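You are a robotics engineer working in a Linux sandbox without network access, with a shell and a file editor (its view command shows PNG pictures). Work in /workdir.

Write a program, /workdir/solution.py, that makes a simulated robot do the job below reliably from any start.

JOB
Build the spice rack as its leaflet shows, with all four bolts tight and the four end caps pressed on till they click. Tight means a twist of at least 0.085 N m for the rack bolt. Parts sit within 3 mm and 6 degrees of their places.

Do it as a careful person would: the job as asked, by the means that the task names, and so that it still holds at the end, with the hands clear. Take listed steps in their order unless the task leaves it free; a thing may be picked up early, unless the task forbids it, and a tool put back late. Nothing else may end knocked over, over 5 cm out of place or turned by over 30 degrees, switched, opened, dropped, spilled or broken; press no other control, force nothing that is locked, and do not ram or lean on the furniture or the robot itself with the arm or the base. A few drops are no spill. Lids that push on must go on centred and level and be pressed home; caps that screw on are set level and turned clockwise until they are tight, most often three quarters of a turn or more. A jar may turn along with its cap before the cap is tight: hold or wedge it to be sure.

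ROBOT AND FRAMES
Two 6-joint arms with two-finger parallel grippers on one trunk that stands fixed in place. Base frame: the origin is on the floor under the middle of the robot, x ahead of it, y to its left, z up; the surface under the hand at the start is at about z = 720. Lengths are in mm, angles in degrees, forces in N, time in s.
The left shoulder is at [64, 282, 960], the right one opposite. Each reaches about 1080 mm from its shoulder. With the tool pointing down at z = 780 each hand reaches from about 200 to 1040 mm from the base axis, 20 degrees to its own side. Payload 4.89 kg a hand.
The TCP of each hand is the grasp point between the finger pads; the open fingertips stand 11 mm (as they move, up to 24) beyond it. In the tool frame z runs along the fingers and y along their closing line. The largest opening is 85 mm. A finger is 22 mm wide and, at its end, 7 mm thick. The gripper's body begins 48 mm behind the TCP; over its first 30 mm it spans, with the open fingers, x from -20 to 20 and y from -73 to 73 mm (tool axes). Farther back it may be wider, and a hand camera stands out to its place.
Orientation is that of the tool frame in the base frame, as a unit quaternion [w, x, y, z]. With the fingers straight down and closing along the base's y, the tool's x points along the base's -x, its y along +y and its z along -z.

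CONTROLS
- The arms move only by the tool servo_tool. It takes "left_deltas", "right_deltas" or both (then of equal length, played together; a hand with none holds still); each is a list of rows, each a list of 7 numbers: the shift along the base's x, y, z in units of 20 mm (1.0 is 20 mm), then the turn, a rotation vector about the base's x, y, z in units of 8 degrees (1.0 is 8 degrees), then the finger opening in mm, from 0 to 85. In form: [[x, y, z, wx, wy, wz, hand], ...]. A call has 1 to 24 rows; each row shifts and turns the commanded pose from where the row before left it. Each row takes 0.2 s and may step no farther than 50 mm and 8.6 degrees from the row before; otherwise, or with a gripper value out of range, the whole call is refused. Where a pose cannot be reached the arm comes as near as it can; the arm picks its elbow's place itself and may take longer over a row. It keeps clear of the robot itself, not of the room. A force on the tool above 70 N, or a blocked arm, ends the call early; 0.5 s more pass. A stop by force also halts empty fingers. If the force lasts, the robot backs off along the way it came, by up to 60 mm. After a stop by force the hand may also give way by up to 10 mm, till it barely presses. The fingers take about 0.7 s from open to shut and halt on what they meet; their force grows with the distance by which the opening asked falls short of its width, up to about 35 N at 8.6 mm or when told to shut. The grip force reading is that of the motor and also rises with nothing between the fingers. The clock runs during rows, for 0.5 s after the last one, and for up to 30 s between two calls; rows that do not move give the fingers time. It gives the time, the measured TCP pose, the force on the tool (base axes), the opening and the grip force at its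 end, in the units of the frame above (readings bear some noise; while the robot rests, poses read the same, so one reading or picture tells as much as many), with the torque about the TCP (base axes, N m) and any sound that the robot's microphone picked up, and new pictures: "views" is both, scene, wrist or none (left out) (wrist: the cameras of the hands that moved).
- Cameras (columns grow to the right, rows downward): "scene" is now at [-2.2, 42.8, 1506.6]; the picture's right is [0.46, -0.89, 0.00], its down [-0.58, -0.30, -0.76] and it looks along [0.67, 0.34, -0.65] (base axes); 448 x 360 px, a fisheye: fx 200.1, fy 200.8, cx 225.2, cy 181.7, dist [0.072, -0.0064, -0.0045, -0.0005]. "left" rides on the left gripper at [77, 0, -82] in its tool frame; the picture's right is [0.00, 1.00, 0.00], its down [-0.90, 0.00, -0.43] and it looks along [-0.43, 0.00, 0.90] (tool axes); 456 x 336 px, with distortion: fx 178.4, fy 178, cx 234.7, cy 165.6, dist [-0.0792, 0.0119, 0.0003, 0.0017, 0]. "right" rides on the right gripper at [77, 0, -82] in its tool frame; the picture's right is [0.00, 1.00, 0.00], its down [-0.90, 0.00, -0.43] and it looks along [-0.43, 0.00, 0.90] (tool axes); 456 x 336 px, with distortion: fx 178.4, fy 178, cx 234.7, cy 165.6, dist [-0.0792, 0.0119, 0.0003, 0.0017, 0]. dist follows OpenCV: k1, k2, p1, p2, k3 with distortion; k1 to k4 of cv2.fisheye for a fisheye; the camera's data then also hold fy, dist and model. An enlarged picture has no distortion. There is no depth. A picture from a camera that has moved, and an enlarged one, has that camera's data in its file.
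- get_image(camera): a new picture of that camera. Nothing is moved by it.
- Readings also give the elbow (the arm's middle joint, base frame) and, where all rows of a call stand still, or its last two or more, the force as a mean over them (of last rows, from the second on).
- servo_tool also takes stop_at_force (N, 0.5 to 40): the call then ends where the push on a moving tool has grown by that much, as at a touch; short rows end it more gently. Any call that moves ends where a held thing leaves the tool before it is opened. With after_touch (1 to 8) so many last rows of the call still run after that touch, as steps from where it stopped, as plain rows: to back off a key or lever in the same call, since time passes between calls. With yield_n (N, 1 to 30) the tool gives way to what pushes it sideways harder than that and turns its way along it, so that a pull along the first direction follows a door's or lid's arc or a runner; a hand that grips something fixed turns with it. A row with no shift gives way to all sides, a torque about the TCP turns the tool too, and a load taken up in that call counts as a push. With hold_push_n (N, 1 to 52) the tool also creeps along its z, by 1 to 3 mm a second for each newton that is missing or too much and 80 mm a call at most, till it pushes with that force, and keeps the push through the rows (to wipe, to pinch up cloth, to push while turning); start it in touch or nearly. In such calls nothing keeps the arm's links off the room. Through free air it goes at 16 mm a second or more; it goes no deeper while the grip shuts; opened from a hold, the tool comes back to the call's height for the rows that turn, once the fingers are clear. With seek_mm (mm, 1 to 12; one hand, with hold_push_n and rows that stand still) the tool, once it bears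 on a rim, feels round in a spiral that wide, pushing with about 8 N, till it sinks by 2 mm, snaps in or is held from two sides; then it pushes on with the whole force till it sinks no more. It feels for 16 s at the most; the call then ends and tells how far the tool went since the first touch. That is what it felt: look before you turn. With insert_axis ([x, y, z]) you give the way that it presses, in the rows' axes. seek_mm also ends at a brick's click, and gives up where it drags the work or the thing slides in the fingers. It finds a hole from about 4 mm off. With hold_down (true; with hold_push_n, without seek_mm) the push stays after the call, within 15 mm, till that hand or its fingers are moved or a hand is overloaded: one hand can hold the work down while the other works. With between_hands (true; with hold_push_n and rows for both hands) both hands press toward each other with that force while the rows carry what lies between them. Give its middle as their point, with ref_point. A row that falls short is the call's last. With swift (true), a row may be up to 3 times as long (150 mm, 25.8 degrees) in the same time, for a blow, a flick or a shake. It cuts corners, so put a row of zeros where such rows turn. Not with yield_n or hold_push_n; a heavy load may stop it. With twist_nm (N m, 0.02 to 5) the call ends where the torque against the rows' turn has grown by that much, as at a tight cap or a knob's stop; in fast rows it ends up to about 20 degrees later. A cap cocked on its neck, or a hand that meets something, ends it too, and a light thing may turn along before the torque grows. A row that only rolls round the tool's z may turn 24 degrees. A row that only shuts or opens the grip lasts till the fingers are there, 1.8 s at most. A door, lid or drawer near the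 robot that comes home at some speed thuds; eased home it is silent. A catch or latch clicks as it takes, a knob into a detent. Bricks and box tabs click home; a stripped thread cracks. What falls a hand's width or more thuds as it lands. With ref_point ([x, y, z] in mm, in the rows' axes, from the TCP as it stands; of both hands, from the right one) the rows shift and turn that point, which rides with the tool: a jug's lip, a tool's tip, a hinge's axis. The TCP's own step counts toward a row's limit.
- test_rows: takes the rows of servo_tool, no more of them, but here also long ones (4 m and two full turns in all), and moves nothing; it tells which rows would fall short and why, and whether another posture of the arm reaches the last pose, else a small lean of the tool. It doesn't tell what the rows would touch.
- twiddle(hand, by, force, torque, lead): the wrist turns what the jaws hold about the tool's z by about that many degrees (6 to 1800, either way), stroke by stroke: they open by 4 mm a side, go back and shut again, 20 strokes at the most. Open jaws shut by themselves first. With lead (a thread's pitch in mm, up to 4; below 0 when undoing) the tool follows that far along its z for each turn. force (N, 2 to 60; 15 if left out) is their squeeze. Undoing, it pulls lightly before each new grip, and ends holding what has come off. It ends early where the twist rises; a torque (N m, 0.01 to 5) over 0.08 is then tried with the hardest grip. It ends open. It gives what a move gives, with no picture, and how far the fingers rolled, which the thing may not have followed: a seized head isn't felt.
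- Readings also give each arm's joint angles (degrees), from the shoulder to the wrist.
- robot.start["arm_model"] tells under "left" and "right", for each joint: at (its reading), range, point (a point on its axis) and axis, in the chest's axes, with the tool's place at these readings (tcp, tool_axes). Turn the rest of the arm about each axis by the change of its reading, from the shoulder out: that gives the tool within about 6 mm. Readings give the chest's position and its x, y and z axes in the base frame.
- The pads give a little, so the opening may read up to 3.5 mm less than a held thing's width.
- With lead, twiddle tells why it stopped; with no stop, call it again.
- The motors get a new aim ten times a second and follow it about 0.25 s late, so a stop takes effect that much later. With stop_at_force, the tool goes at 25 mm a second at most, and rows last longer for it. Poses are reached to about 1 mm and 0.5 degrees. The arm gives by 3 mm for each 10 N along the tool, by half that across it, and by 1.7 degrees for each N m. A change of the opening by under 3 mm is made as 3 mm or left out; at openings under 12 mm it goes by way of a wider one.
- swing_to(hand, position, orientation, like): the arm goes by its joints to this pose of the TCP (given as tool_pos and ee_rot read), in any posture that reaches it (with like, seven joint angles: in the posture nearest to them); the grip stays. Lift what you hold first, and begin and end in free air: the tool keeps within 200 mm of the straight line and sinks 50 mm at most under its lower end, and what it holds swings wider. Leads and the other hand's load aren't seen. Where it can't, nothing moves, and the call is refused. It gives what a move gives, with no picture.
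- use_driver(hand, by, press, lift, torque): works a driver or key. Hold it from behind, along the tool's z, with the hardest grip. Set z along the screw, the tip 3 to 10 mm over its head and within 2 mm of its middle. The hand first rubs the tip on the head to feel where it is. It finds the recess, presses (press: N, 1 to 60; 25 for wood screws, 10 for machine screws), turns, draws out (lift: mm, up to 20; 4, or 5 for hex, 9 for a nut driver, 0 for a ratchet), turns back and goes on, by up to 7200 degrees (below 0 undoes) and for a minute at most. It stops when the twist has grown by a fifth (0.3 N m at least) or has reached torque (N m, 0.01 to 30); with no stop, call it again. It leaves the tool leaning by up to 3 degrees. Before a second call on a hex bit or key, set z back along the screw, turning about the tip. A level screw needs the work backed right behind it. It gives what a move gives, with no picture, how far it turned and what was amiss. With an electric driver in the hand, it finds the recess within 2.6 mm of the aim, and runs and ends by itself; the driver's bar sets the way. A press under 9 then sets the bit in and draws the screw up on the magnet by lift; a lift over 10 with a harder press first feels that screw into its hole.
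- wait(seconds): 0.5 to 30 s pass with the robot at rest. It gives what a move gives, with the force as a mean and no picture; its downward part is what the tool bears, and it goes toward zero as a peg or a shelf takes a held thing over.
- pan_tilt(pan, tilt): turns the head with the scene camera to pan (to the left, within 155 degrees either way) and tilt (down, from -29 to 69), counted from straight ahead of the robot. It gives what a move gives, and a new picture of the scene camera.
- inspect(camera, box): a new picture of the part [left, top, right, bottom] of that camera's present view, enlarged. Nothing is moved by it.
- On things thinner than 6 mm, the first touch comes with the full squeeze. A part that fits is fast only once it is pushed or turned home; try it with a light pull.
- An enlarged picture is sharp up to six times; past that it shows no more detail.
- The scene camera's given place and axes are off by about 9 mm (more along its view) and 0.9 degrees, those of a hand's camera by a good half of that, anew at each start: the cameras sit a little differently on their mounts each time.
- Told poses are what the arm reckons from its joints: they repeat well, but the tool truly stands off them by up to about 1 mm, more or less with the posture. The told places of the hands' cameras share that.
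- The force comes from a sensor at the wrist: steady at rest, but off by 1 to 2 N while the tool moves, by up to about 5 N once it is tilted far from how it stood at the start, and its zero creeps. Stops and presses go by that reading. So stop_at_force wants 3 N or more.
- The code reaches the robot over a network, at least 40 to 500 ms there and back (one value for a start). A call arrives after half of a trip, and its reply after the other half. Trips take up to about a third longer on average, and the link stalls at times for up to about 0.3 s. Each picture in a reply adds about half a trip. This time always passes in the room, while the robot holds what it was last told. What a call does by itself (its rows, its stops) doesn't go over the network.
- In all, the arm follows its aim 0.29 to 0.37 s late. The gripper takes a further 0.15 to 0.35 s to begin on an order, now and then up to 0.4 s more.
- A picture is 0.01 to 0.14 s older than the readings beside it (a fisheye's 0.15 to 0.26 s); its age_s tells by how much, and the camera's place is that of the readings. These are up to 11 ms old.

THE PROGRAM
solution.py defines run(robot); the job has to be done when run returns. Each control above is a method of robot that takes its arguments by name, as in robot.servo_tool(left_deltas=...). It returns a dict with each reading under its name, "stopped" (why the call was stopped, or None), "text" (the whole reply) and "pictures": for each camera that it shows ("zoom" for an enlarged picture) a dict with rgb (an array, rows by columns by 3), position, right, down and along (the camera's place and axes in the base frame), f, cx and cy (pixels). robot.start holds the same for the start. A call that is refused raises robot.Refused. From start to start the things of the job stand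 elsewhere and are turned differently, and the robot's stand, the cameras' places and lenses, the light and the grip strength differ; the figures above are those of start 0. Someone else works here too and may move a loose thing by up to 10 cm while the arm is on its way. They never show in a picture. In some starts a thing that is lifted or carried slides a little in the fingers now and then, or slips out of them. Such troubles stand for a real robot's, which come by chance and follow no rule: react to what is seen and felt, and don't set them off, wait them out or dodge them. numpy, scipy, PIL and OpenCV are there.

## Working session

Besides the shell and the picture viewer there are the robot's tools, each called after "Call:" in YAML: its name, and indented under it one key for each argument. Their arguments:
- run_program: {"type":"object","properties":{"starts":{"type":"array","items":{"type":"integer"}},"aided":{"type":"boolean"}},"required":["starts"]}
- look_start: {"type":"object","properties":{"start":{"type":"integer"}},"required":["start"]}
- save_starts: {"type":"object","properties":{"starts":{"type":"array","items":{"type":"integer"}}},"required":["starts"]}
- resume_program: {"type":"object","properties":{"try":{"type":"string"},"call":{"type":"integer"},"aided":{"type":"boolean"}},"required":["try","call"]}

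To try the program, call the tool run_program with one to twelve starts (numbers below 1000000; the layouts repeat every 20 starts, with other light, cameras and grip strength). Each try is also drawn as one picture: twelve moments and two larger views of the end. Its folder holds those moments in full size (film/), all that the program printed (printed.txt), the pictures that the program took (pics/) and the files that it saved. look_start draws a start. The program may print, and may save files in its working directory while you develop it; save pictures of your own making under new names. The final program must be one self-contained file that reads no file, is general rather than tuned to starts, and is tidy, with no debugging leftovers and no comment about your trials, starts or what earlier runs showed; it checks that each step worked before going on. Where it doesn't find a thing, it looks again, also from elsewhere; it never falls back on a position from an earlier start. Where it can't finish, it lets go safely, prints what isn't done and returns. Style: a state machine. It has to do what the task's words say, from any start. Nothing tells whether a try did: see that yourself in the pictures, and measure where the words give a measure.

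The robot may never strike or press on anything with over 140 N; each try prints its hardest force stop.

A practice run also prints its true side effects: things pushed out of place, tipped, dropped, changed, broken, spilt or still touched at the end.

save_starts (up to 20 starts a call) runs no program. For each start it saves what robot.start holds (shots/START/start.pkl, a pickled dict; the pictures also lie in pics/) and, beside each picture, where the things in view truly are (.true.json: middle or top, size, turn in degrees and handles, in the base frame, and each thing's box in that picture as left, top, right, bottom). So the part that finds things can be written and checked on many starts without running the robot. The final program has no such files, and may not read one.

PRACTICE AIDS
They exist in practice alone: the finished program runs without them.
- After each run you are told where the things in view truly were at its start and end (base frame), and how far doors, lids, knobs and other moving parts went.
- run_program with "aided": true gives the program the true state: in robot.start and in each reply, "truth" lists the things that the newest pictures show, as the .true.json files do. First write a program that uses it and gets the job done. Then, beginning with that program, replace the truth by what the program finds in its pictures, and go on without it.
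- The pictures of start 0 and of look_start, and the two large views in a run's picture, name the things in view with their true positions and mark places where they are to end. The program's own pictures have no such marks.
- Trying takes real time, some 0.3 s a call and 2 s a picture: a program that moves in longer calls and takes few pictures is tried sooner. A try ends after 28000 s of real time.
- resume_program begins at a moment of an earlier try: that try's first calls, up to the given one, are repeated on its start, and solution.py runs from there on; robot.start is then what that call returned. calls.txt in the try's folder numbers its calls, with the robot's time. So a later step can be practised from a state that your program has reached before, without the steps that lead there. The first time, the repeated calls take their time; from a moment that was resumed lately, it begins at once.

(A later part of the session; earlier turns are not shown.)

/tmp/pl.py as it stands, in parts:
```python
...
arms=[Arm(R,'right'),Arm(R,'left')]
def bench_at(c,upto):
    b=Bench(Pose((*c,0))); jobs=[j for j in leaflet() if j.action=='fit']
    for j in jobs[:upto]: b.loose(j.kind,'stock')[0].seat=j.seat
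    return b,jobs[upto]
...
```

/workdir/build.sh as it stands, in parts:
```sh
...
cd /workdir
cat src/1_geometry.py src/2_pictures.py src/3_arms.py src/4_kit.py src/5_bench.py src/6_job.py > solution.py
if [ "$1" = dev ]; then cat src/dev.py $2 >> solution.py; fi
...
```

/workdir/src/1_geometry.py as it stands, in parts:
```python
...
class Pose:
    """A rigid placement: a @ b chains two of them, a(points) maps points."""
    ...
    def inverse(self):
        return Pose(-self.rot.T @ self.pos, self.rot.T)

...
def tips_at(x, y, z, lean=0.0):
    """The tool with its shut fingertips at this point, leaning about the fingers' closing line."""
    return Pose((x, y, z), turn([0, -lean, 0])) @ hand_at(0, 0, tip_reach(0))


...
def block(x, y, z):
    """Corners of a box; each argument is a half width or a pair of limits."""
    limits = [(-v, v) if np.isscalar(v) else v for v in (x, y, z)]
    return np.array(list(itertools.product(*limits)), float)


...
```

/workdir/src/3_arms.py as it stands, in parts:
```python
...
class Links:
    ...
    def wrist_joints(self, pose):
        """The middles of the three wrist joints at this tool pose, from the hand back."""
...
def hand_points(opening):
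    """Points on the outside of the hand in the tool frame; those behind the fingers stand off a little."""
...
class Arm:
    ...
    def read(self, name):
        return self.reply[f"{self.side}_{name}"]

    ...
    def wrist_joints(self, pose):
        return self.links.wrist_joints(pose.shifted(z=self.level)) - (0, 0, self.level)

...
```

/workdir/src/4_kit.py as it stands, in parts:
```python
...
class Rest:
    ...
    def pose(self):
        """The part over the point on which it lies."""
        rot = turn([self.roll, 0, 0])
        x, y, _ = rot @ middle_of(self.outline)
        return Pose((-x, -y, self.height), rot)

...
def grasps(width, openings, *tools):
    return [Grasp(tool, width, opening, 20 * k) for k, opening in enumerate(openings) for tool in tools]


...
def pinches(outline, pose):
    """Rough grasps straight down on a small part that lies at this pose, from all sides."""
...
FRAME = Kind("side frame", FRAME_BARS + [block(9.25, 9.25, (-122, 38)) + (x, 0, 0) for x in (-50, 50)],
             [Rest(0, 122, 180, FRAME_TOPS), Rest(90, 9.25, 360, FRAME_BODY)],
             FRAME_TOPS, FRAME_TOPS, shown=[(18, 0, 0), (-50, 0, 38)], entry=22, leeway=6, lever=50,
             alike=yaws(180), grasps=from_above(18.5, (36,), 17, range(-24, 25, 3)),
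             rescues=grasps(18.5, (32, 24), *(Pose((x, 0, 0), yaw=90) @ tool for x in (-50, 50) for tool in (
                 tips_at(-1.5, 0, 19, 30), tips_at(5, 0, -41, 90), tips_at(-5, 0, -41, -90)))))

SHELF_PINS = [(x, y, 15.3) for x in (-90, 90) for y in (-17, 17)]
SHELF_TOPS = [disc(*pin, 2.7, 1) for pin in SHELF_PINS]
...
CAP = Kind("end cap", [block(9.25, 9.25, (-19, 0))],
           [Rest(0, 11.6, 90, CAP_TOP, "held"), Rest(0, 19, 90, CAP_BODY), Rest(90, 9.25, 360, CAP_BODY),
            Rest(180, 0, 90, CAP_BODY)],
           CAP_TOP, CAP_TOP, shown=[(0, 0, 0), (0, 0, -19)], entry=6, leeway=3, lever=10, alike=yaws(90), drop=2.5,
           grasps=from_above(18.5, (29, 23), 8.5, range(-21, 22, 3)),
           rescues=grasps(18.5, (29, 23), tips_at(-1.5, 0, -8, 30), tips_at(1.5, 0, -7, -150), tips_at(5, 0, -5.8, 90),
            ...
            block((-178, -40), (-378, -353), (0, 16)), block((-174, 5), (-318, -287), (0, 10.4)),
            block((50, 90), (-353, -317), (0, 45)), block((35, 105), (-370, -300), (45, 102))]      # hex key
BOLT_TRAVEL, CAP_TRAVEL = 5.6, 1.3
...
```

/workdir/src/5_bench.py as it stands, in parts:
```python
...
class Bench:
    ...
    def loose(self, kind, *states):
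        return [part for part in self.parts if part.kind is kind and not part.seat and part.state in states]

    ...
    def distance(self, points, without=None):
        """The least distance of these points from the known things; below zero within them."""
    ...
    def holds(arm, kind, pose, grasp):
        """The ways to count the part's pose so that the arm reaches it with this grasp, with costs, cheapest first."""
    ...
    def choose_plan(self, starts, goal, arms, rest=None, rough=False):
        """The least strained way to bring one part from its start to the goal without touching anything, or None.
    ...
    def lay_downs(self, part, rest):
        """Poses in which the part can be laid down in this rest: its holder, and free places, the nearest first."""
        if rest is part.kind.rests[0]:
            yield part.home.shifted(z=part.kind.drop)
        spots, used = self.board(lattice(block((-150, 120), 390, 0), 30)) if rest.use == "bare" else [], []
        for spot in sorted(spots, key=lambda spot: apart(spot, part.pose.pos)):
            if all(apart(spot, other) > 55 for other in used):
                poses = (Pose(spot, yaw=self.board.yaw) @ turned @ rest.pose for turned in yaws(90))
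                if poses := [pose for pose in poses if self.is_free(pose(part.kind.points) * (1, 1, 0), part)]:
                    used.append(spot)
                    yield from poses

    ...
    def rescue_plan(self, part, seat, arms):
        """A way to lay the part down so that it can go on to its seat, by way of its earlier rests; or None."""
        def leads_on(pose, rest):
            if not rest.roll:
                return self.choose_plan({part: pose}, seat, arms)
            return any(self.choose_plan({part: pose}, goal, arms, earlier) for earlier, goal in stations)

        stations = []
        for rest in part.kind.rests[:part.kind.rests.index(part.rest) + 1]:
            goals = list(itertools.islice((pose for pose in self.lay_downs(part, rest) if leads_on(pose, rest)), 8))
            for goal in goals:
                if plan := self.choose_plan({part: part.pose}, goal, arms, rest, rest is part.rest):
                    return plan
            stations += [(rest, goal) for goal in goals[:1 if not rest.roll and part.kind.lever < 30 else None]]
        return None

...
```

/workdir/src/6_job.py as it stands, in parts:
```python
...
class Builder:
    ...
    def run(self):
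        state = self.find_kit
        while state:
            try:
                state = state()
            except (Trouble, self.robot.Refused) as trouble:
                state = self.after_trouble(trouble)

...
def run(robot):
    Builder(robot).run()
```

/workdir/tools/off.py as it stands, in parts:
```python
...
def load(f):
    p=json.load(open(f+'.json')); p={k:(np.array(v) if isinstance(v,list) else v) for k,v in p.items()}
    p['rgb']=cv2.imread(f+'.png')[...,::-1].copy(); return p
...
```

```bash
cd /workdir && cat > /tmp/q.py <<'E'
exec(open('/tmp/pl.py').read().split("if __name__")[0])
import json,glob
for f in sorted(glob.glob('/workdir/shots/*/pics/*scene*.true.json'))[:20]:
    T=json.load(open(f)); T=T if isinstance(T,list) else T.get('things',T)
    for t in T:
        if 'key' in t['name']: print(t); break
b,j=bench_at((710,30),4); k=FRAME; p=b.loose(k,'stock')[0]; print(p.home.pos); rest=k.rests[1]
p.pose=Pose((820,450,0),yaw=10)@rest.pose; p.rest=rest; p.state='astray'; seat=b.rack@j.seat; A=arms[1:]
st=[g for g in b.lay_downs(p,k.rests[0]) if b.choose_plan({p:g},seat,A)]
print('standing',[(g.pos[:2]-(710,30)).round().tolist()+[round(g.heading)] for g in st][:30])
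L=list(b.lay_downs(p,rest)); print('lying',[((g@rest.pose.inverse()).pos[:2]-(710,30)).round().tolist()+[round(g.heading)] for g in L])
for g in L[:6]+[p.pose]:
  for gr in k.rescues[:6]:
    H=b.holds(A[0],k,g,gr)
    print('  ',round(g.heading),gr.tool.pos,[('y%.0f t%.0f'%((h@gr.tool).yaw,(h@gr.tool).tilt),'%.1f'%b.distance((h@gr.tool)(hand_points(round(gr.opening))),p),'%.0f'%b.distance(A[0].wrist_joints(h@gr.tool),p)) for c,h in H[:3]])
E
python3 /tmp/q.py | cut -c1-420
```

```text
{'name': 'red hex key', 'centre': [780.0, -255.0, 787.0], 'size': [20.0, 62.0, 95.0], 'yaw': 0.0, 'tilt': 0, 'foot_top_z': [740.0, 835.0], 'box': [344, 210, 357, 221]}
{'name': 'red hex key', 'centre': [830.0, -305.0, 787.0], 'size': [20.0, 62.0, 95.0], 'yaw': 0.0, 'tilt': 0, 'foot_top_z': [740.0, 835.0], 'box': [292, 88, 305, 100]}
{'name': 'red hex key', 'centre': [780.0, -305.0, 787.0], 'size': [20.0, 62.0, 95.0], 'yaw': 0.0, 'tilt': 0, 'foot_top_z': [740.0, 835.0], 'box': [314, 130, 324, 141]}
{'name': 'red hex key', 'centre': [780.0, -205.0, 787.0], 'size': [20.0, 62.0, 95.0], 'yaw': 0.0, 'tilt': 0, 'foot_top_z': [740.0, 835.0], 'box': [333, 173, 345, 184]}
{'name': 'red hex key', 'centre': [830.0, -255.0, 787.0], 'size': [20.0, 62.0, 95.0], 'yaw': 0.0, 'tilt': 0, 'foot_top_z': [740.0, 835.0], 'box': [349, 231, 362, 244]}
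{'name': 'red hex key', 'centre': [830.0, -355.0, 787.0], 'size': [20.0, 62.0, 95.0], 'yaw': 0.0, 'tilt': 0, 'foot_top_z': [740.0, 835.0], 'box': [314, 168, 325, 177]}
{'name': 'red hex key', 'centre': [830.0, -205.0, 787.0], 'size': [20.0, 62.0, 95.0], 'yaw': 0.0, 'tilt': 0, 'foot_top_z': [740.0, 835.0], 'box': [293, 170, 304, 179]}
{'name': 'red hex key', 'centre': [780.0, -355.0, 787.0], 'size': [20.0, 62.0, 95.0], 'yaw': 0.0, 'tilt': 0, 'foot_top_z': [740.0, 835.0], 'box': [223, 84, 236, 96]}
{'name': 'red hex key', 'centre': [680.0, -205.0, 787.0], 'size': [20.0, 62.0, 95.0], 'yaw': 0.0, 'tilt': 0, 'foot_top_z': [740.0, 835.0], 'box': [331, 167, 345, 178]}
[782. 380. 122.]
standing [[72.0, 350.0, 0], [60.0, 330.0, 90], [60.0, 330.0, -90], [60.0, 270.0, 90], [60.0, 270.0, -90], [120.0, 150.0, 90], [120.0, 150.0, -90], [120.0, 90.0, 90], [120.0, 90.0, -90], [120.0, 30.0, 90], [120.0, 30.0, -90], [120.0, -30.0, 90], [120.0, -30.0, -90], [120.0, -90.0, 90], [120.0, -90.0, -90]]
lying []
   10 [-50.   -13.5   39.78] [('y-80 t60', '-51.6', '0')]
   10 [-50. -19. -41.] [('y-80 t0', '5.0', '148')]
   10 [-50.  19. -41.] [('y100 t0', '5.0', '149')]
   10 [ 50.   -13.5   39.78] [('y-80 t60', '1.6', '59')]
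   10 [ 50. -19. -41.] [('y-80 t0', '5.0', '149')]
   10 [ 50.  19. -41.] [('y100 t0', '5.0', '148')]
```

```bash
cd /workdir && python3 - <<'E'
p='src/4_kit.py'; s=open(p).read()
s=s.replace("block((35, 105), (-370, -300), (45, 102))]      # hex key","block((58, 82), (-368, -302), (45, 102))]       # hex key")
old=s[s.index("             rescues=grasps(18.5, (32, 24), *(Pose((x, 0, 0), yaw=90)"):s.index("SHELF_PINS =")]
new='''             rescues=grasps(18.5, (32, 24), *(Pose((x, 0, 0), yaw=90) @ tips_at(side * depth, 0, 19, side * lean)
                                              for x in (-50, 50) for side in (-1, 1)
                                              for depth, lean in ((2.5, 60), (0.2, 45)))))

'''
s=s.replace(old,new); open(p,'w').write(s)
p='src/5_bench.py'; s=open(p).read()
s=s.replace('''        if rest is part.kind.rests[0]:
            yield part.home''','''        if rest.use == "held":
            yield part.home''')
s=s.replace('''            stations += [(rest, goal) for goal in goals[:1 if not rest.roll and part.kind.lever < 30 else None]]
''','''            if rest.roll or not stations:
                stations += [(rest, goal) for goal in goals]
''')
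open(p,'w').write(s)
E
cat > /tmp/q.py <<'E'
exec(open('/tmp/pl.py').read().split("if __name__")[0])
c=(660,-20); b,j=bench_at(c,15); k=CAP; p=b.loose(k,'stock')[0]; rest=k.rests[3]
p.pose=Pose((660-61,-20-339,0),yaw=50)@rest.pose; p.rest=rest; p.state='astray'; seat=b.rack@j.seat
import cProfile,pstats
cp=b.choose_plan; n=[0]
def logged(starts,goal,arms,rest=None,rough=False):
    r=cp(starts,goal,arms,rest,rough); s=starts[p]
    if s is p.pose: print('first',k.rests.index(rest),(goal.pos[:2]-c).round(),round(goal.heading),bool(r))
    n[0]+=1
    return r
b.choose_plan=logged
cProfile.run('b.rescue_plan(p,seat,arms)','/tmp/prof'); print(n)
pstats.Stats('/tmp/prof').sort_stats('cumtime').print_stats(9)
G=pinches(rest.outline,p.pose); print(sorted([(round(b.distance((p.pose@g.tool)(hand_points(round(g.opening))),p),1),round((p.pose@g.tool).yaw),round(g.width)) for g in G])[::-1][:8])
E
python3 /tmp/q.py | cut -c1-200; timeout 400 python3 -u /tmp/mc.py frame,frame2
```

```text
first 0 [-107. -302.] 0 False
first 1 [   0. -360.] 0 False
first 1 [   0. -360.] 90 False
first 1 [   0. -360.] 180 False
first 1 [   0. -360.] -90 False
first 1 [ -60. -240.] 0 False
first 1 [ -60. -240.] 90 False
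first 1 [ -60. -240.] 180 False
first 1 [ -60. -240.] -90 False
first 2 [   0. -370.] 0 False
first 2 [  60. -400.] 0 False
first 2 [-150. -250.] 0 False
first 2 [-150. -170.] 180 False
first 2 [ 120. -400.] 0 False
first 2 [-120. -130.] 0 False
first 2 [-120.  130.] 180 False
first 2 [-90. 190.] 180 False
[1361]
Fri Jan  1 15:33:09 2027    /tmp/prof

         34434713 function calls (34434679 primitive calls) in 32.366 seconds

   Ordered by: cumulative time
   List reduced from 174 to 9 due to restriction <9>

   ncalls  tottime  percall  cumtime  percall filename:lineno(function)
        1    0.000    0.000   32.366   32.366 {built-in method builtins.exec}
        1    0.000    0.000   32.366   32.366 <string>:1(<module>)
        1    0.000    0.000   32.366   32.366 <string>:173(rescue_plan)
       21    0.001    0.000   32.049    1.526 <string>:182(<genexpr>)
     1361    0.013    0.000   31.185    0.023 /tmp/q.py:6(logged)
     1361    0.128    0.000   31.169    0.023 <string>:123(choose_plan)
      224    0.000    0.000   30.874    0.138 <string>:175(leads_on)
      215    0.001    0.000   30.462    0.142 {built-in method builtins.any}
     1550    0.004    0.000   30.461    0.020 <string>:178(<genexpr>)


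[(np.float64(3.0), 90, 25), (np.float64(3.0), 90, 25), (np.float64(3.0), -90, 25), (np.float64(3.0), -90, 25), (np.float64(2.1), 105, 25), (np.float64(2.1), 75, 23), (np.float64(2.1), -75, 25), (np.fl
frame
    {'rest0': 11, 'drag': 11, 'NONE': 2}
    24s
    ('drag', (810, -70), [178.0, 444.0], 0, 122)
    ('drag', (710, 80), [86.0, 399.0], 0, 24)
    ('drag', (810, 80), [131.0, 355.0], 0, 87)
    ('drag', (760, 30), [14.0, 543.0], -15, 304)
    ('drag', (810, -70), [71.0, 468.0], 0, 324)
    ('drag', (760, 30), [173.0, 394.0], 0, 53)
    ('drag', (810, 80), [135.0, 471.0], 0, 320)
    ('NONE', (660, -20), [194.0, 349.0], 0, 75)
frame2
    {'drag': 19, 'rest0': 5}
    24s
    ('drag', (810, 80), [172.0, 452.0], 0, 331)
    ('drag', (760, 130), [174.0, 397.0], 0, 236)
    ('drag', (760, 130), [40.0, 462.0], 0, 33)
    ('drag', (810, 80), [107.0, 405.0], 0, 31)
    ('drag', (710, 80), [177.0, 386.0], 0, 302)
    ('drag', (710, 80), [133.0, 384.0], 0, 94)
    ('drag', (760, 130), [119.0, 417.0], 0, 206)
    ('drag', (810, -70), [83.0, 461.0], 0, 304)
```

```bash
cd /workdir && cat build.sh && wc -l src/*.py && cat src/6_job.py
```

```text
#!/bin/sh
# build.sh [dev [extra]]
cd /workdir
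cat src/1_geometry.py src/2_pictures.py src/3_arms.py src/4_kit.py src/5_bench.py src/6_job.py > solution.py
if [ "$1" = dev ]; then cat src/dev.py $2 >> solution.py; fi
python3 -m py_compile solution.py && wc -l solution.py
  134 src/1_geometry.py
  246 src/2_pictures.py
  189 src/3_arms.py
  244 src/4_kit.py
  220 src/5_bench.py
  566 src/6_job.py
  108 src/dev.py
   44 src/drops.py
   22 src/drops2.py
    5 src/notight.py
 1778 total
# ---------------------------------------------------------------- the work

CLEAR_HEIGHT = 228.0
APPROACH = 24.0
SEARCH_REACH = 70
MOST_ATTEMPTS = 16
TORQUES = (0.14, 0.12, 0.105)
TRIES = [(0, 0, 0), (1, 0, 0), (-1, 0, 0), (0, 1, 0), (0, -1, 0), (0, 0, 1), (0, 0, -1), (2, 0, 0), (-2, 0, 0)]
CALIBRATION_VIEWS = [(40, 0, 170, 0), (0, 30, 170, 90), (0, 0, 75, 90), (20, 80, 75, 0), (77, 0, 75, 0),
                     (20, -80, 75, 0), (0, 0, 75, -90), (0, -30, 170, -90)]


class Builder:
    """The state machine. Each state is a method that returns the next state."""

    def __init__(self, robot):
        self.robot = robot
        self.arms = [Arm(robot, "left"), Arm(robot, "right")]
        self.arm = None      # the one at work
        self.bench = None
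        self.jobs = leaflet()
        self.attempts = 0    # at the present job
        self.plan = None
        self.held = None     # the part's pose in the tool's frame
        self.gap = 0.0       # by which the last part was felt to stand over its goal
        self.trail = []      # where a part was last known to be

    def run(self):
        state = self.find_kit
        while state:
            try:
                state = state()
            except (Trouble, self.robot.Refused) as trouble:
                state = self.after_trouble(trouble)

    @property
    def job(self):
        return self.jobs[0]

    @property
    def seat(self):
        return self.bench.rack @ self.job.seat

    # ------------------------------------------------------------ the arms

    def use(self, arm):
        """Let this arm work, with the other one out of its way."""
        if self.arm not in (None, arm):
            self.park(self.arm)
        self.arm = arm

    def park(self, arm):
        arm.travel(hand_at(380, math.copysign(640, arm.links.shoulder[1]), 315), 315)

    def ready_arms(self):
        """The calibrated arms, the one at work first."""
        return sorted((arm for arm in self.arms if arm.calibrated), key=lambda arm: arm is not self.arm)

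    def use_arm_for(self, point):
        self.use(max(self.ready_arms() or [self.arm], key=lambda arm: min(arm.slack(hand_at(*point)), 120)))

    def touch(self, place):
        """Feel for a top with the shut fingertips; gives its height over the place."""
        arm = self.arm
        tool = arm.leaning(place @ tips_at(0, 0, 0), place.pos, 15)
        arm.grip = 0.0
        arm.travel(tool.shifted(z=40), CLEAR_HEIGHT if apart(arm.aim.pos, tool.pos) > 10 else 0)
        arm.move(tool.shifted(z=14))
        arm.feel_down(tool.pos[2] - 12)
        return arm.pose.pos[2] - tool.pos[2] - 7 * math.sin(math.radians(tool.tilt))

    # ------------------------------------------------------------ seeing

    def overlook(self, centre, heading, height):
        """Bring the camera over a point, with the picture's columns along the heading or against it."""
        headings = sorted({wrap(heading), wrap(heading + 180)}, key=abs)
        for rise in range(0, 200, 25):
            for yaw in (yaw for yaw in headings if abs(yaw) < 110):
                tool = self.arm.leaning(Pose(centre, yaw=yaw) @ hand_at(60, 0, height + rise - 82), centre)
                if self.bench.has_room(self.arm, tool, self.arm.grip, 12):
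                    return self.arm.travel(tool, CLEAR_HEIGHT)
        raise Trouble("there is no room to look")

    def view_of(self, outline, pose, reach=0, heading=0):
        """Look down on the place of a part, with a long part's length across the picture."""
        corners = pose(corners_of(outline))
        middle = pose(middle_of(outline))
        radius = np.linalg.norm(corners - middle, axis=1).max()
        if radius > 60:
            heading += pose.heading + 90
        self.overlook(middle, heading, 135 + 0.45 * radius + 1.3 * reach)
        return self.arm.look(corners, 14 + reach)

    def measure(self, kind, outline, guess, reach, heading=0):
        """Look at a part that is expected within reach of the guess, on the same level."""
        turns = min(10.0, math.degrees(reach / kind.lever)) if kind.lever else 0
        view = self.view_of(outline, guess, heading=heading)
        return fit_outline([view], outline, guess, (reach, reach, 0, 0, 0, turns))

    def survey_rack(self):
        """Measure where the rack stands, by the marks of the present job; true if they were seen."""
        bench, spot, marks = self.bench, self.job.spot, np.array(self.job.marks, float)
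        ends = [end for end in (marks[marks[:, 1] < 0], marks[marks[:, 1] > 0]) if len(end)]
        for reach in (0, 25, 110) if bench.aligned else (25, 110):
            rack = bench.rack
            if reach:
                self.overlook(rack(marks.mean(0)), rack.yaw, 200 + reach)
                view = self.arm.look(rack(marks), reach + 10)
                rack, score = search_pattern(view, spot.solids(marks), rack, reach, reach / 4)[0]
                if score < 0.35:
                    continue
            seen = []
            for end in sorted(ends, key=lambda end: apart(rack(end[0]), self.arm.pose.pos)):
                self.overlook(rack(end.mean(0)), rack.yaw, 140)
                seen.append(spot.sightings(self.arm.look(rack(end), 16), end, rack, 6))
            if all(seen) and sum(map(len, seen)) >= max(2, 0.7 * len(marks)):
                rack, miss = fit_marks(sum(seen, []), rack)
                if miss < 0.8:
                    if not bench.aligned:
                        bench.move_board(rack)
                    bench.rack, bench.aligned = rack, True
                    return True
        return False

    def look_again(self, part):
        """Measure a part where it was; if it is not there, it is missing."""
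        fit = self.measure(part.kind, part.outline, part.pose, 7)
        if fit.share > 0.6 and not self.bench.taken(part, fit.pose):
            part.pose = fit.pose
        else:
            part.state = "missing"
            self.trail = [part.pose.pos]

    def views_round(self, part, middle, points):
        """Pictures of a place from three sides, as far as nothing is in the way. The camera is over it at first."""
        arm, top, views = self.arm, self.arm.aim, []
        height = (top @ arm.camera).pos[2] - middle[2]
        for angles in ((100, 70), (0, 30, -30), (-100, -70)):
            for angle in angles:
                tool = arm.leaning(top.shifted(*Pose(yaw=top.yaw + angle)((-0.6 * height, 0, 0))), middle)
                sight = np.linspace(middle, (tool @ arm.camera).pos, 30)[2:]
                if self.bench.distance(sight, part) > 3 and self.bench.has_room(arm, tool, arm.grip, 12):
                    arm.travel(tool, CLEAR_HEIGHT)
                    views.append(arm.look(points, 26))
                    break
        return views

    def examine(self, part, seen_as, guess):
        """Find out from several sides whether the part lies near the guess, and how. True if it does."""
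        above = self.view_of(seen_as.outline, guess, 12)
        level, starts = guess @ seen_as.pose.inverse(), []
        for rest in part.kind.rests:
            if abs(rest.height - seen_as.height) < 50:
                pose = Pose(level.pos, yaw=level.heading) @ rest.pose
                pose, score = search_pattern(above, rest.outline, pose, 16, min(rest.period / 2, 1200 / rest.size.max()))[0]
                if score > 0.3 and not self.bench.taken(part, pose):
                    starts.append((score, rest, pose))
        if not starts:
            return False
        _, rest, pose = max(starts, key=lambda start: start[0])
        views = [above, *self.views_round(part, pose(middle_of(rest.outline)), pose(corners_of(rest.outline)))]
        fits = []
        for _, rest, pose in starts:
            long, wide, _ = rest.size > 60
            reach = (3, 3, 22, 12 * wide, 10 * long, 0 if rest.period == 1 else 3 if long else 15)
            for angle in range(0, rest.period, 180 if long else 30):
                turned = pose.turned(pose(middle_of(rest.outline)), (0, 0, angle))
                fits.append((fit_outline(views, rest.outline, turned, reach), rest))
        fit, rest = max(fits, key=lambda result: result[0].score)
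        if len(views) < 2 or fit.share < 0.7 or self.bench.taken(part, fit.pose):
            return False
        gap = self.bench.distance([(fit.pose @ rest.pose.inverse()).pos], part)
        part.pose, part.rest, part.state = fit.pose.shifted(z=-gap * (abs(gap) < 2)), rest, "astray"
        return True

    def search(self, part, count):
        """Look for a part where it was, then at so many places round its trail. True if it is found."""
        bench, kind = self.bench, part.kind
        self.arm.grip = 85.0
        self.use_arm_for(part.pose.pos)
        if self.examine(part, part.rest, part.pose):
            return True
        places = [*(point * (1, 1, 0) for point in self.trail), *bench.board(lattice(block((-150, 110), 390, 0), 130))]
        if not bench.loose(SHELF, "stock", "astray", "missing", "lost"):
            places += [*bench.rack([(0, -65, 127), (0, 65, 127)])]
        places.sort(key=lambda place: min(apart(place, point) for point in self.trail))
        looked, tried = [], []
        for place in places:
            if len(looked) >= count or any(np.linalg.norm(place - other) < 40 for other in looked):
                continue
            looked.append(place)
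            self.use_arm_for(place)
            self.arm.grip = 85.0
            level = Pose(place + (0, 0, 6), yaw=part.pose.heading)
            view = self.view_of(kind.rests[0].outline, level @ kind.rests[0].pose, SEARCH_REACH + 0.4 * kind.lever)
            finds = [(score, rest, pose) for rest in kind.rests for pose, score
                     in search_pattern(view, rest.outline, level @ rest.pose, SEARCH_REACH, rest.period // 2)]
            for score, rest, pose in sorted(finds, key=lambda find: -find[0])[:8]:
                middle = pose(middle_of(rest.outline))
                if score > 0.4 and not bench.taken(part, pose) and all(apart(middle, other) > 10 for other in tried):
                    tried.append(middle)
                    if self.examine(part, rest, pose):
                        return True
        return False

    # ------------------------------------------------------------ states: getting ready

    def find_kit(self):
        for arm in self.arms:
            self.park(arm)
        for pan, tilt in ((0, 48), (15, 42), (-15, 42), (0, 58)):
            height, width = self.robot.pan_tilt(pan=pan, tilt=tilt)["pictures"]["scene"]["rgb"].shape[:2]
            box = [round(v) for v in (0.12 * width, 0.22 * height, 0.88 * width, 0.78 * height)]
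            view = View(self.robot.inspect(camera="scene", box=box)["pictures"]["zoom"], BOARD_HEIGHT)
            pose, score = find_board(view)
            if score > 0.5:
                self.bench = Bench(pose)
                return self.next_job
        raise Trouble("the kit is not seen")

    def calibrate(self):
        """Measure how the camera sits on the hand and how high the board is, at the rings of a side frame."""
        arm, bench, rings = self.arm, self.bench, np.array(FRAME_RINGS, float)
        frames = sorted((bench.place_of(part) for part in bench.parts if part.kind is FRAME),
                        key=lambda pose: -arm.slack(hand_at(*pose.pos)))
        guess, seen, values = frames[(self.attempts - 1) // 2 % 2], [], np.zeros(10)

        def placed(v):
            return guess @ Pose(v[6:9], yaw=v[9])

        def misses(v):
            points = placed(v)(rings)
            return np.concatenate([(View(picture, arm.level, v[:6]).on_level(pixels, points[0, 2]) - points)[:, :2]
                                   for picture, pixels in seen]).ravel()

        def solve(height_weight):
            weights = np.array([0.02, 0.02, 0.02, 0.2, 0.2, 0.2, 0.003, 0.003, height_weight, 0.01])
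            v = least_squares(lambda v: np.r_[misses(v), weights * v], values, loss="soft_l1", f_scale=0.3).x
            arm.mount = v[:6]
            return v

        arm.grip, arm.mount = 85.0, np.zeros(6)
        for x, y, z, yaw in CALIBRATION_VIEWS:
            pose = placed(values)
            arm.travel(arm.leaning(pose @ hand_at(x, y, z, yaw), pose.pos), 0 if seen else CLEAR_HEIGHT)
            reach = (44 if self.attempts < 4 else 90, 25, 12)[min(len(seen), 2)]
            view = arm.look(pose(rings), reach + 8)
            found, _ = max((search_pattern(view, FRAME.on_rack, pose.shifted(z=dz), reach, 6)[0]
                            for dz in range(-12, 13, 4)), key=lambda result: result[1])
            pairs = RING.sightings(view, rings, found)
            if len(pairs) == 2:
                seen.append((view.picture, view.project([point for _, point in pairs])))
                values = solve(0.02)
            elif not seen:
                raise Trouble("the side frame is not seen")
        if len(seen) < len(CALIBRATION_VIEWS) - 1 or np.abs(misses(values)).max() > 1.5:
            raise Trouble("the pictures of the side frame do not agree")
        arm.grip = 10.0
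        top = placed(values) @ tips_at(0, 0, 0)
        arm.move(top.shifted(z=70), top.shifted(z=14))
        if not arm.feel_down(top.pos[2] - 20):
            raise Trouble("the side frame is not felt")
        felt = arm.pose.pos[2] - tip_reach(0) - guess.pos[2]
        arm.move(top.shifted(z=70), step=20)
        arm.level += felt
        arm.aim = arm.aim.shifted(z=-felt)
        values[8] = 0
        shift = placed(solve(100.0)).pos - guess.pos
        if not bench.aligned:
            bench.move_board(bench.board.shifted(*shift[:2]))
        arm.calibrated, self.attempts = True, 0
        return self.next_job

    def next_job(self):
        self.attempts += 1
        if not self.jobs or self.attempts > MOST_ATTEMPTS:
            return self.finish
        for arm in self.arms if self.job.kind is SHELF else self.arms[:1]:
            if not arm.calibrated:
                self.use(arm)
                return self.calibrate
        if self.job.action == "fit":
            if any(part.seat is self.job.seat for part in self.bench.parts):
                return self.check_seat
            return self.find_missing if self.bench.loose(self.job.kind, "missing") else self.choose_way
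        self.use(max(self.arms, key=lambda arm: arm.slack(hand_at(*self.seat.pos))))
        self.arm.grip = self.job.kind.grasps[0].opening
        if not self.survey_rack():
            raise Trouble("the rack is not seen")
        return self.tighten if self.job.action == "tighten" else self.press

    def job_done(self):
        self.jobs.pop(0)
        self.attempts = 0
        return self.next_job

    # ------------------------------------------------------------ states: fitting a part

    def choose_way(self):
        """Parts that have gone astray are used first, since they may be in the way."""
        bench, kind, arms = self.bench, self.job.kind, self.ready_arms()
        astray, parts = bench.loose(kind, "astray"), bench.loose(kind, "astray", "stock")
        if not parts:
            return self.find_lost

        def plans():
            for part in astray:
                yield bench.choose_plan({part: part.pose}, self.seat, arms)
                if part.rest.use != "tip":
                    yield bench.rescue_plan(part, part.pose, self.seat, arms, kind.rests)
            yield bench.choose_plan({part: part.pose for part in parts}, self.seat, arms)

        self.plan = next(filter(None, plans()), None)
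        if not self.plan:
            return self.drag
        self.use(self.plan.arm)
        self.arm.grip = self.plan.grasp.opening
        if not self.plan.rest and not self.survey_rack() and not astray:
            raise Trouble("the rack is not seen")
        return self.find_part

    def find_part(self):
        part, rest = self.plan.part, self.plan.rest
        self.look_again(part)
        if part.state == "missing":
            raise Trouble(f"a {part.kind.name} is not where it was")
        if part.state == "stock":
            part.home = part.pose
        self.plan = self.bench.choose_plan({part: part.pose}, self.plan.goal if rest else self.seat, [self.arm], rest)
        return self.pick if self.plan else self.next_job

    def pick(self):
        arm, plan, kind = self.arm, self.plan, self.job.kind
        tool = plan.start @ plan.grasp.tool
        arm.grip = plan.grasp.opening
        arm.travel(tool.shifted(z=APPROACH), CLEAR_HEIGHT)
        arm.settle(tool.shifted(z=APPROACH), 0.5, kind.lever)
        blocked = arm.feel_down(tool.pos[2], 5, 3) and arm.pose.pos[2] > tool.pos[2] + 1.5
        if blocked or not -3.5 < arm.set_grip(0) - plan.grasp.width < 2:
            plan.part.failed.append(plan.grasp)
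            plan.part.state, self.trail = "missing", [plan.start.pos]
            raise Trouble(f"the fingers did not get hold of the {kind.name}")
        error = arm.pose.inverse() @ tool
        self.held = nudge(np.r_[error.pos, turn_vector(error.rot)] * (1, 0, 1, 0, 1, 0)) @ plan.grasp.tool.inverse()
        arm.move(arm.aim.shifted(z=25), step=8)
        return self.carry

    def carry(self):
        arm, plan, kind = self.arm, self.plan, self.job.kind
        tool = plan.goal @ self.held.inverse()
        hang = max(hand.pos[2] - (hand @ self.held)(kind.points)[:, 2].min() for hand in (arm.aim, tool))
        arm.travel(tool.shifted(z=kind.entry + 25), CLEAR_HEIGHT + max(0.0, hang - tip_reach(0)))
        return self.insert

    def check_hold(self):
        """Measure how the part sits along the fingers. A short one that seems far off has slid down in them."""
        kind, tool = self.job.kind, self.arm.pose
        guess, short = tool @ self.held, not kind.long
        views = [self.arm.look(guess(kind.shown), 14)]
        fit = fit_outline(views, kind.in_hand, guess, (5, 0, 0, 0, 0, 0))
        far = apart(fit.pose.pos, guess.pos) > (1.5 if short else 2)
        if short and far:
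            fit = fit_outline(views, kind.in_hand, guess, (0, 0, 6, 0, 0, 0))
        if fit.share > 0.4 and (short or far):
            self.held = tool.inverse() @ fit.pose

    def insert(self):
        """Lower the part by feel; where it stands on something, lift it and try a little aside."""
        arm, plan, kind = self.arm, self.plan, self.job.kind
        for number, (along, across, twist) in enumerate(TRIES):
            if twist and kind.lever < 30:
                continue
            if arm.read("opening") < plan.grasp.width - 4:
                raise Slipped("the fingers are empty")
            if not plan.rest:
                self.check_hold()
            offset = Pose((1.1 * along, 1.1 * across, 0), yaw=math.degrees(twist / max(kind.lever, 1)))
            tool = plan.goal @ offset @ self.held.inverse()
            above = tool.shifted(z=kind.entry + (10 if number else 5))
            arm.move(above)
            arm.settle(above, 0.35, kind.lever)
            arm.feel_down(tool.pos[2] - 3, 6)
            self.gap = arm.pose.pos[2] - tool.pos[2]
            if self.gap < (max(kind.leeway, 3) if plan.rest else kind.leeway):
                return self.release
            arm.move(above.shifted(z=10), step=10)
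        raise Trouble(f"the {kind.name} does not go into its place")

    def release(self):
        plan, part = self.plan, self.plan.part
        part.pose, part.rest = plan.goal, plan.rest or part.kind.rests[0]
        if not plan.rest:
            part.seat, part.state = self.job.seat, "stock"
        elif apart(plan.goal.pos, part.home.pos) < 3 and not plan.rest.roll:
            part.pose, part.state = part.home, "stock"
        else:
            part.state, self.trail = "missing", [plan.goal.pos]
        self.held = None
        self.arm.set_grip(min(85.0, plan.grasp.width + 5))
        self.arm.move(self.arm.aim.shifted(z=25), step=10)
        return self.next_job if plan.rest else self.check_seat

    def check_seat(self):
        """See that the part lies in its seat; if it was let go above it, feel that it has sunk in."""
        kind, seat = self.job.kind, self.seat
        part = next(part for part in self.bench.parts if part.seat is self.job.seat)
        fits = (self.measure(kind, kind.on_rack, seat, 5, heading) for heading in (0, 50))
        fit = next((fit for fit in fits if fit.share > 0.5 and apart(fit.pose.pos, seat.pos) < 3), None)
        if not fit:
            part.seat, part.state, self.trail = None, "missing", [seat.pos]
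            raise Trouble(f"the {kind.name} is not seen in its seat")
        if self.gap > 1.5:
            gap = self.touch(Pose(fit.pose((0, 0, kind.boxes[0][-1, 2])), yaw=wrap(seat.yaw, 180)))
            self.arm.move(self.arm.aim.shifted(z=40), step=15)
            if gap > 2:
                part.seat, part.state, self.trail = None, "missing", [seat.pos]
                raise Trouble(f"the {kind.name} stands {gap:.0f} mm over its seat")
        return self.job_done

    # ------------------------------------------------------------ states: making fast

    def tighten(self):
        """Turn the bolt down with the fingers till the wrist feels the torque, and feel that its head is down."""
        arm, seat = self.arm, self.seat
        fit = self.measure(BOLT, BOLT.on_rack, seat, 3)
        head = Pose(fit.pose.pos if fit.share > 0.5 else seat.pos)
        lowest = head.pos[2] - BOLT_TRAVEL - 4.8
        if self.attempts > 1:
            head = head.shifted(z=self.touch(head))
            arm.move(arm.aim.shifted(z=20), step=10)
        tool = head @ tips_at(0, 0, -5.2)
        arm.grip = BOLT.grasps[0].opening
        arm.travel(tool.shifted(z=12), CLEAR_HEIGHT)
        arm.settle(tool.shifted(z=12))
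        if arm.feel_down(tool.pos[2], 4, 2) and arm.pose.pos[2] > tool.pos[2] + 1.5:
            raise Trouble("the fingers do not get down round the bolt")
        rolled, tight = 0.0, False
        while not tight and rolled < 3600:
            reply = arm.twiddle(by=1800, lead=1.0, torque=TORQUES[min(self.attempts, len(TORQUES)) - 1])
            rolled += max(reply["fingers rolled"], 200)
            tight = "rose to the torque" in (reply["stopped"] or "")
            height = max(lowest + tip_reach(0), tool.pos[2] - rolled / 360)
            if not tight and arm.pose.pos[2] > height + 1:
                arm.feel_down(height)
        arm.move(arm.aim.shifted(z=55), step=15)
        gap = self.touch(head.at_height(seat.pos[2])) + BOLT_TRAVEL
        arm.move(arm.aim.shifted(z=50), step=15)
        if not tight or gap > 1.5:
            raise Trouble("the bolt is not tight")
        return self.job_done

    def press(self):
        """Push on the cap with the shut fingertips till it clicks, unless it is felt to be home already."""
        arm, clicks = self.arm, self.arm.clicks
        gap = self.touch(self.seat)
        if abs(gap) > 3:
            raise Trouble("the cap is not felt in its post")
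        zero = arm.read("ft_force")[2]
        while arm.clicks == clicks and arm.read("ft_force")[2] - zero < 48 and arm.aim.pos[2] > arm.pose.pos[2] - 50:
            if arm.play([arm.aim.shifted(z=-2), arm.aim.shifted(z=-4), arm.aim.shifted(z=-4)]):
                break
        arm.move(arm.pose.shifted(z=25), step=10)
        if arm.clicks == clicks and gap > -0.4 * CAP_TRAVEL:
            raise Trouble("the cap did not click")
        return self.job_done

    # ------------------------------------------------------------ states: when something went wrong

    def after_trouble(self, trouble):
        print(f"trouble: {trouble}")
        if not self.bench or not self.arm:
            self.attempts += 4
            return self.find_kit if self.attempts < MOST_ATTEMPTS else self.finish
        self.attempts += self.attempts > MOST_ATTEMPTS - 2 or isinstance(trouble, self.robot.Refused)
        if self.attempts > MOST_ATTEMPTS + 2:
            return self.finish
        self.arm.aim = self.arm.pose
        if self.held and isinstance(trouble, Slipped):
            self.lose_hold()
        if not self.held:
            return self.back_off
        if self.plan.goal is self.plan.start:
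            return self.set_down
        self.plan = replace(self.plan, goal=self.plan.start, rest=self.plan.part.rest)
        return self.carry

    def lose_hold(self):
        part, place = self.plan.part, self.arm.pose @ self.held
        self.trail = [self.plan.start.pos, place.pos * (1, 1, 0)]
        if apart(place.pos, self.plan.goal.pos) < 20:
            part.pose, part.rest = self.plan.goal, self.plan.rest or part.kind.rests[0]
            self.trail = [part.pose.pos]
        part.state, self.held = "missing", None

    def set_down(self):
        """Lower the part onto whatever is under it and let go."""
        try:
            self.arm.feel_down(self.arm.aim.pos[2] - (self.arm.aim @ self.held)(self.job.kind.points)[:, 2].min() - 15, 5, 4)
        finally:
            self.lose_hold()
        return self.back_off

    def back_off(self):
        arm = self.arm
        arm.set_grip(min(85.0, max(arm.read("opening") + 5, 12)))
        arm.move(arm.drawn_in(arm.aim.shifted(z=40)), step=10)
        return self.next_job

    def find_missing(self):
        """Measure the neighbours that a falling part may have shoved, then search for the part itself."""
        bench, kind, trail = self.bench, self.job.kind, self.trail
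        part = bench.loose(kind, "missing")[0]
        for other in bench.loose(kind, "stock", "astray"):
            if apart(other.pose.pos, part.pose.pos) < 100:
                self.use_arm_for(other.pose.pos)
                self.look_again(other)
        self.trail = trail
        if not self.search(part, 8):
            part.state = "lost"
            raise Trouble(f"a {kind.name} is not found")
        middle = middle_of(kind.on_rack)
        if not part.rest.roll and np.linalg.norm(part.pose(middle) - self.seat(middle)) < 2:
            part.seat, self.gap = self.job.seat, kind.leeway
        return self.next_job

    def find_lost(self):
        """Search the whole board for a part that was not found near its place."""
        part = self.bench.loose(self.job.kind, "lost")[0]
        self.trail = [part.pose.pos]
        return self.next_job if self.search(part, 30) else self.finish

    def drag(self):
        """Draw a part that the fingers cannot get round into the open, or tip it over."""
        for part in self.bench.loose(self.job.kind, "astray") + self.bench.loose(self.job.kind, "stock"):
            self.use_arm_for(part.pose.pos)
            arm, path = self.arm, self.bench.drag_path(part, self.arm)
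            if not path:
                continue
            part.state, self.trail = "missing", [part.pose.pos]
            arm.grip = 0.0
            arm.travel(path[0].shifted(z=14), CLEAR_HEIGHT)
            if not arm.feel_down(path[0].pos[2] - 8):
                raise Trouble(f"the {part.kind.name} is not felt")
            path = [tool.shifted(z=arm.aim.pos[2] - path[0].pos[2]) for tool in path[1:]]
            arm.play(path, hold_push_n=6)
            arm.aim = arm.pose
            arm.move(arm.aim.shifted(z=40), step=10)
            part.pose = part.pose.shifted(*(path[-1].pos - path[0].pos)[:2])
            return self.next_job
        print(f"no {self.job.kind.name} can be taken")
        return self.finish

    def finish(self):
        try:
            if self.arm:
                self.park(self.arm)
        except (Trouble, self.robot.Refused) as trouble:
            print(f"trouble: {trouble}")
        for job in self.jobs:
            print(f"not done: {job.action} the {job.kind.name} at {job.seat.pos[:2].round()} of the rack")
        if not self.jobs:
            print("the spice rack is built")


def run(robot):
    Builder(robot).run()
```

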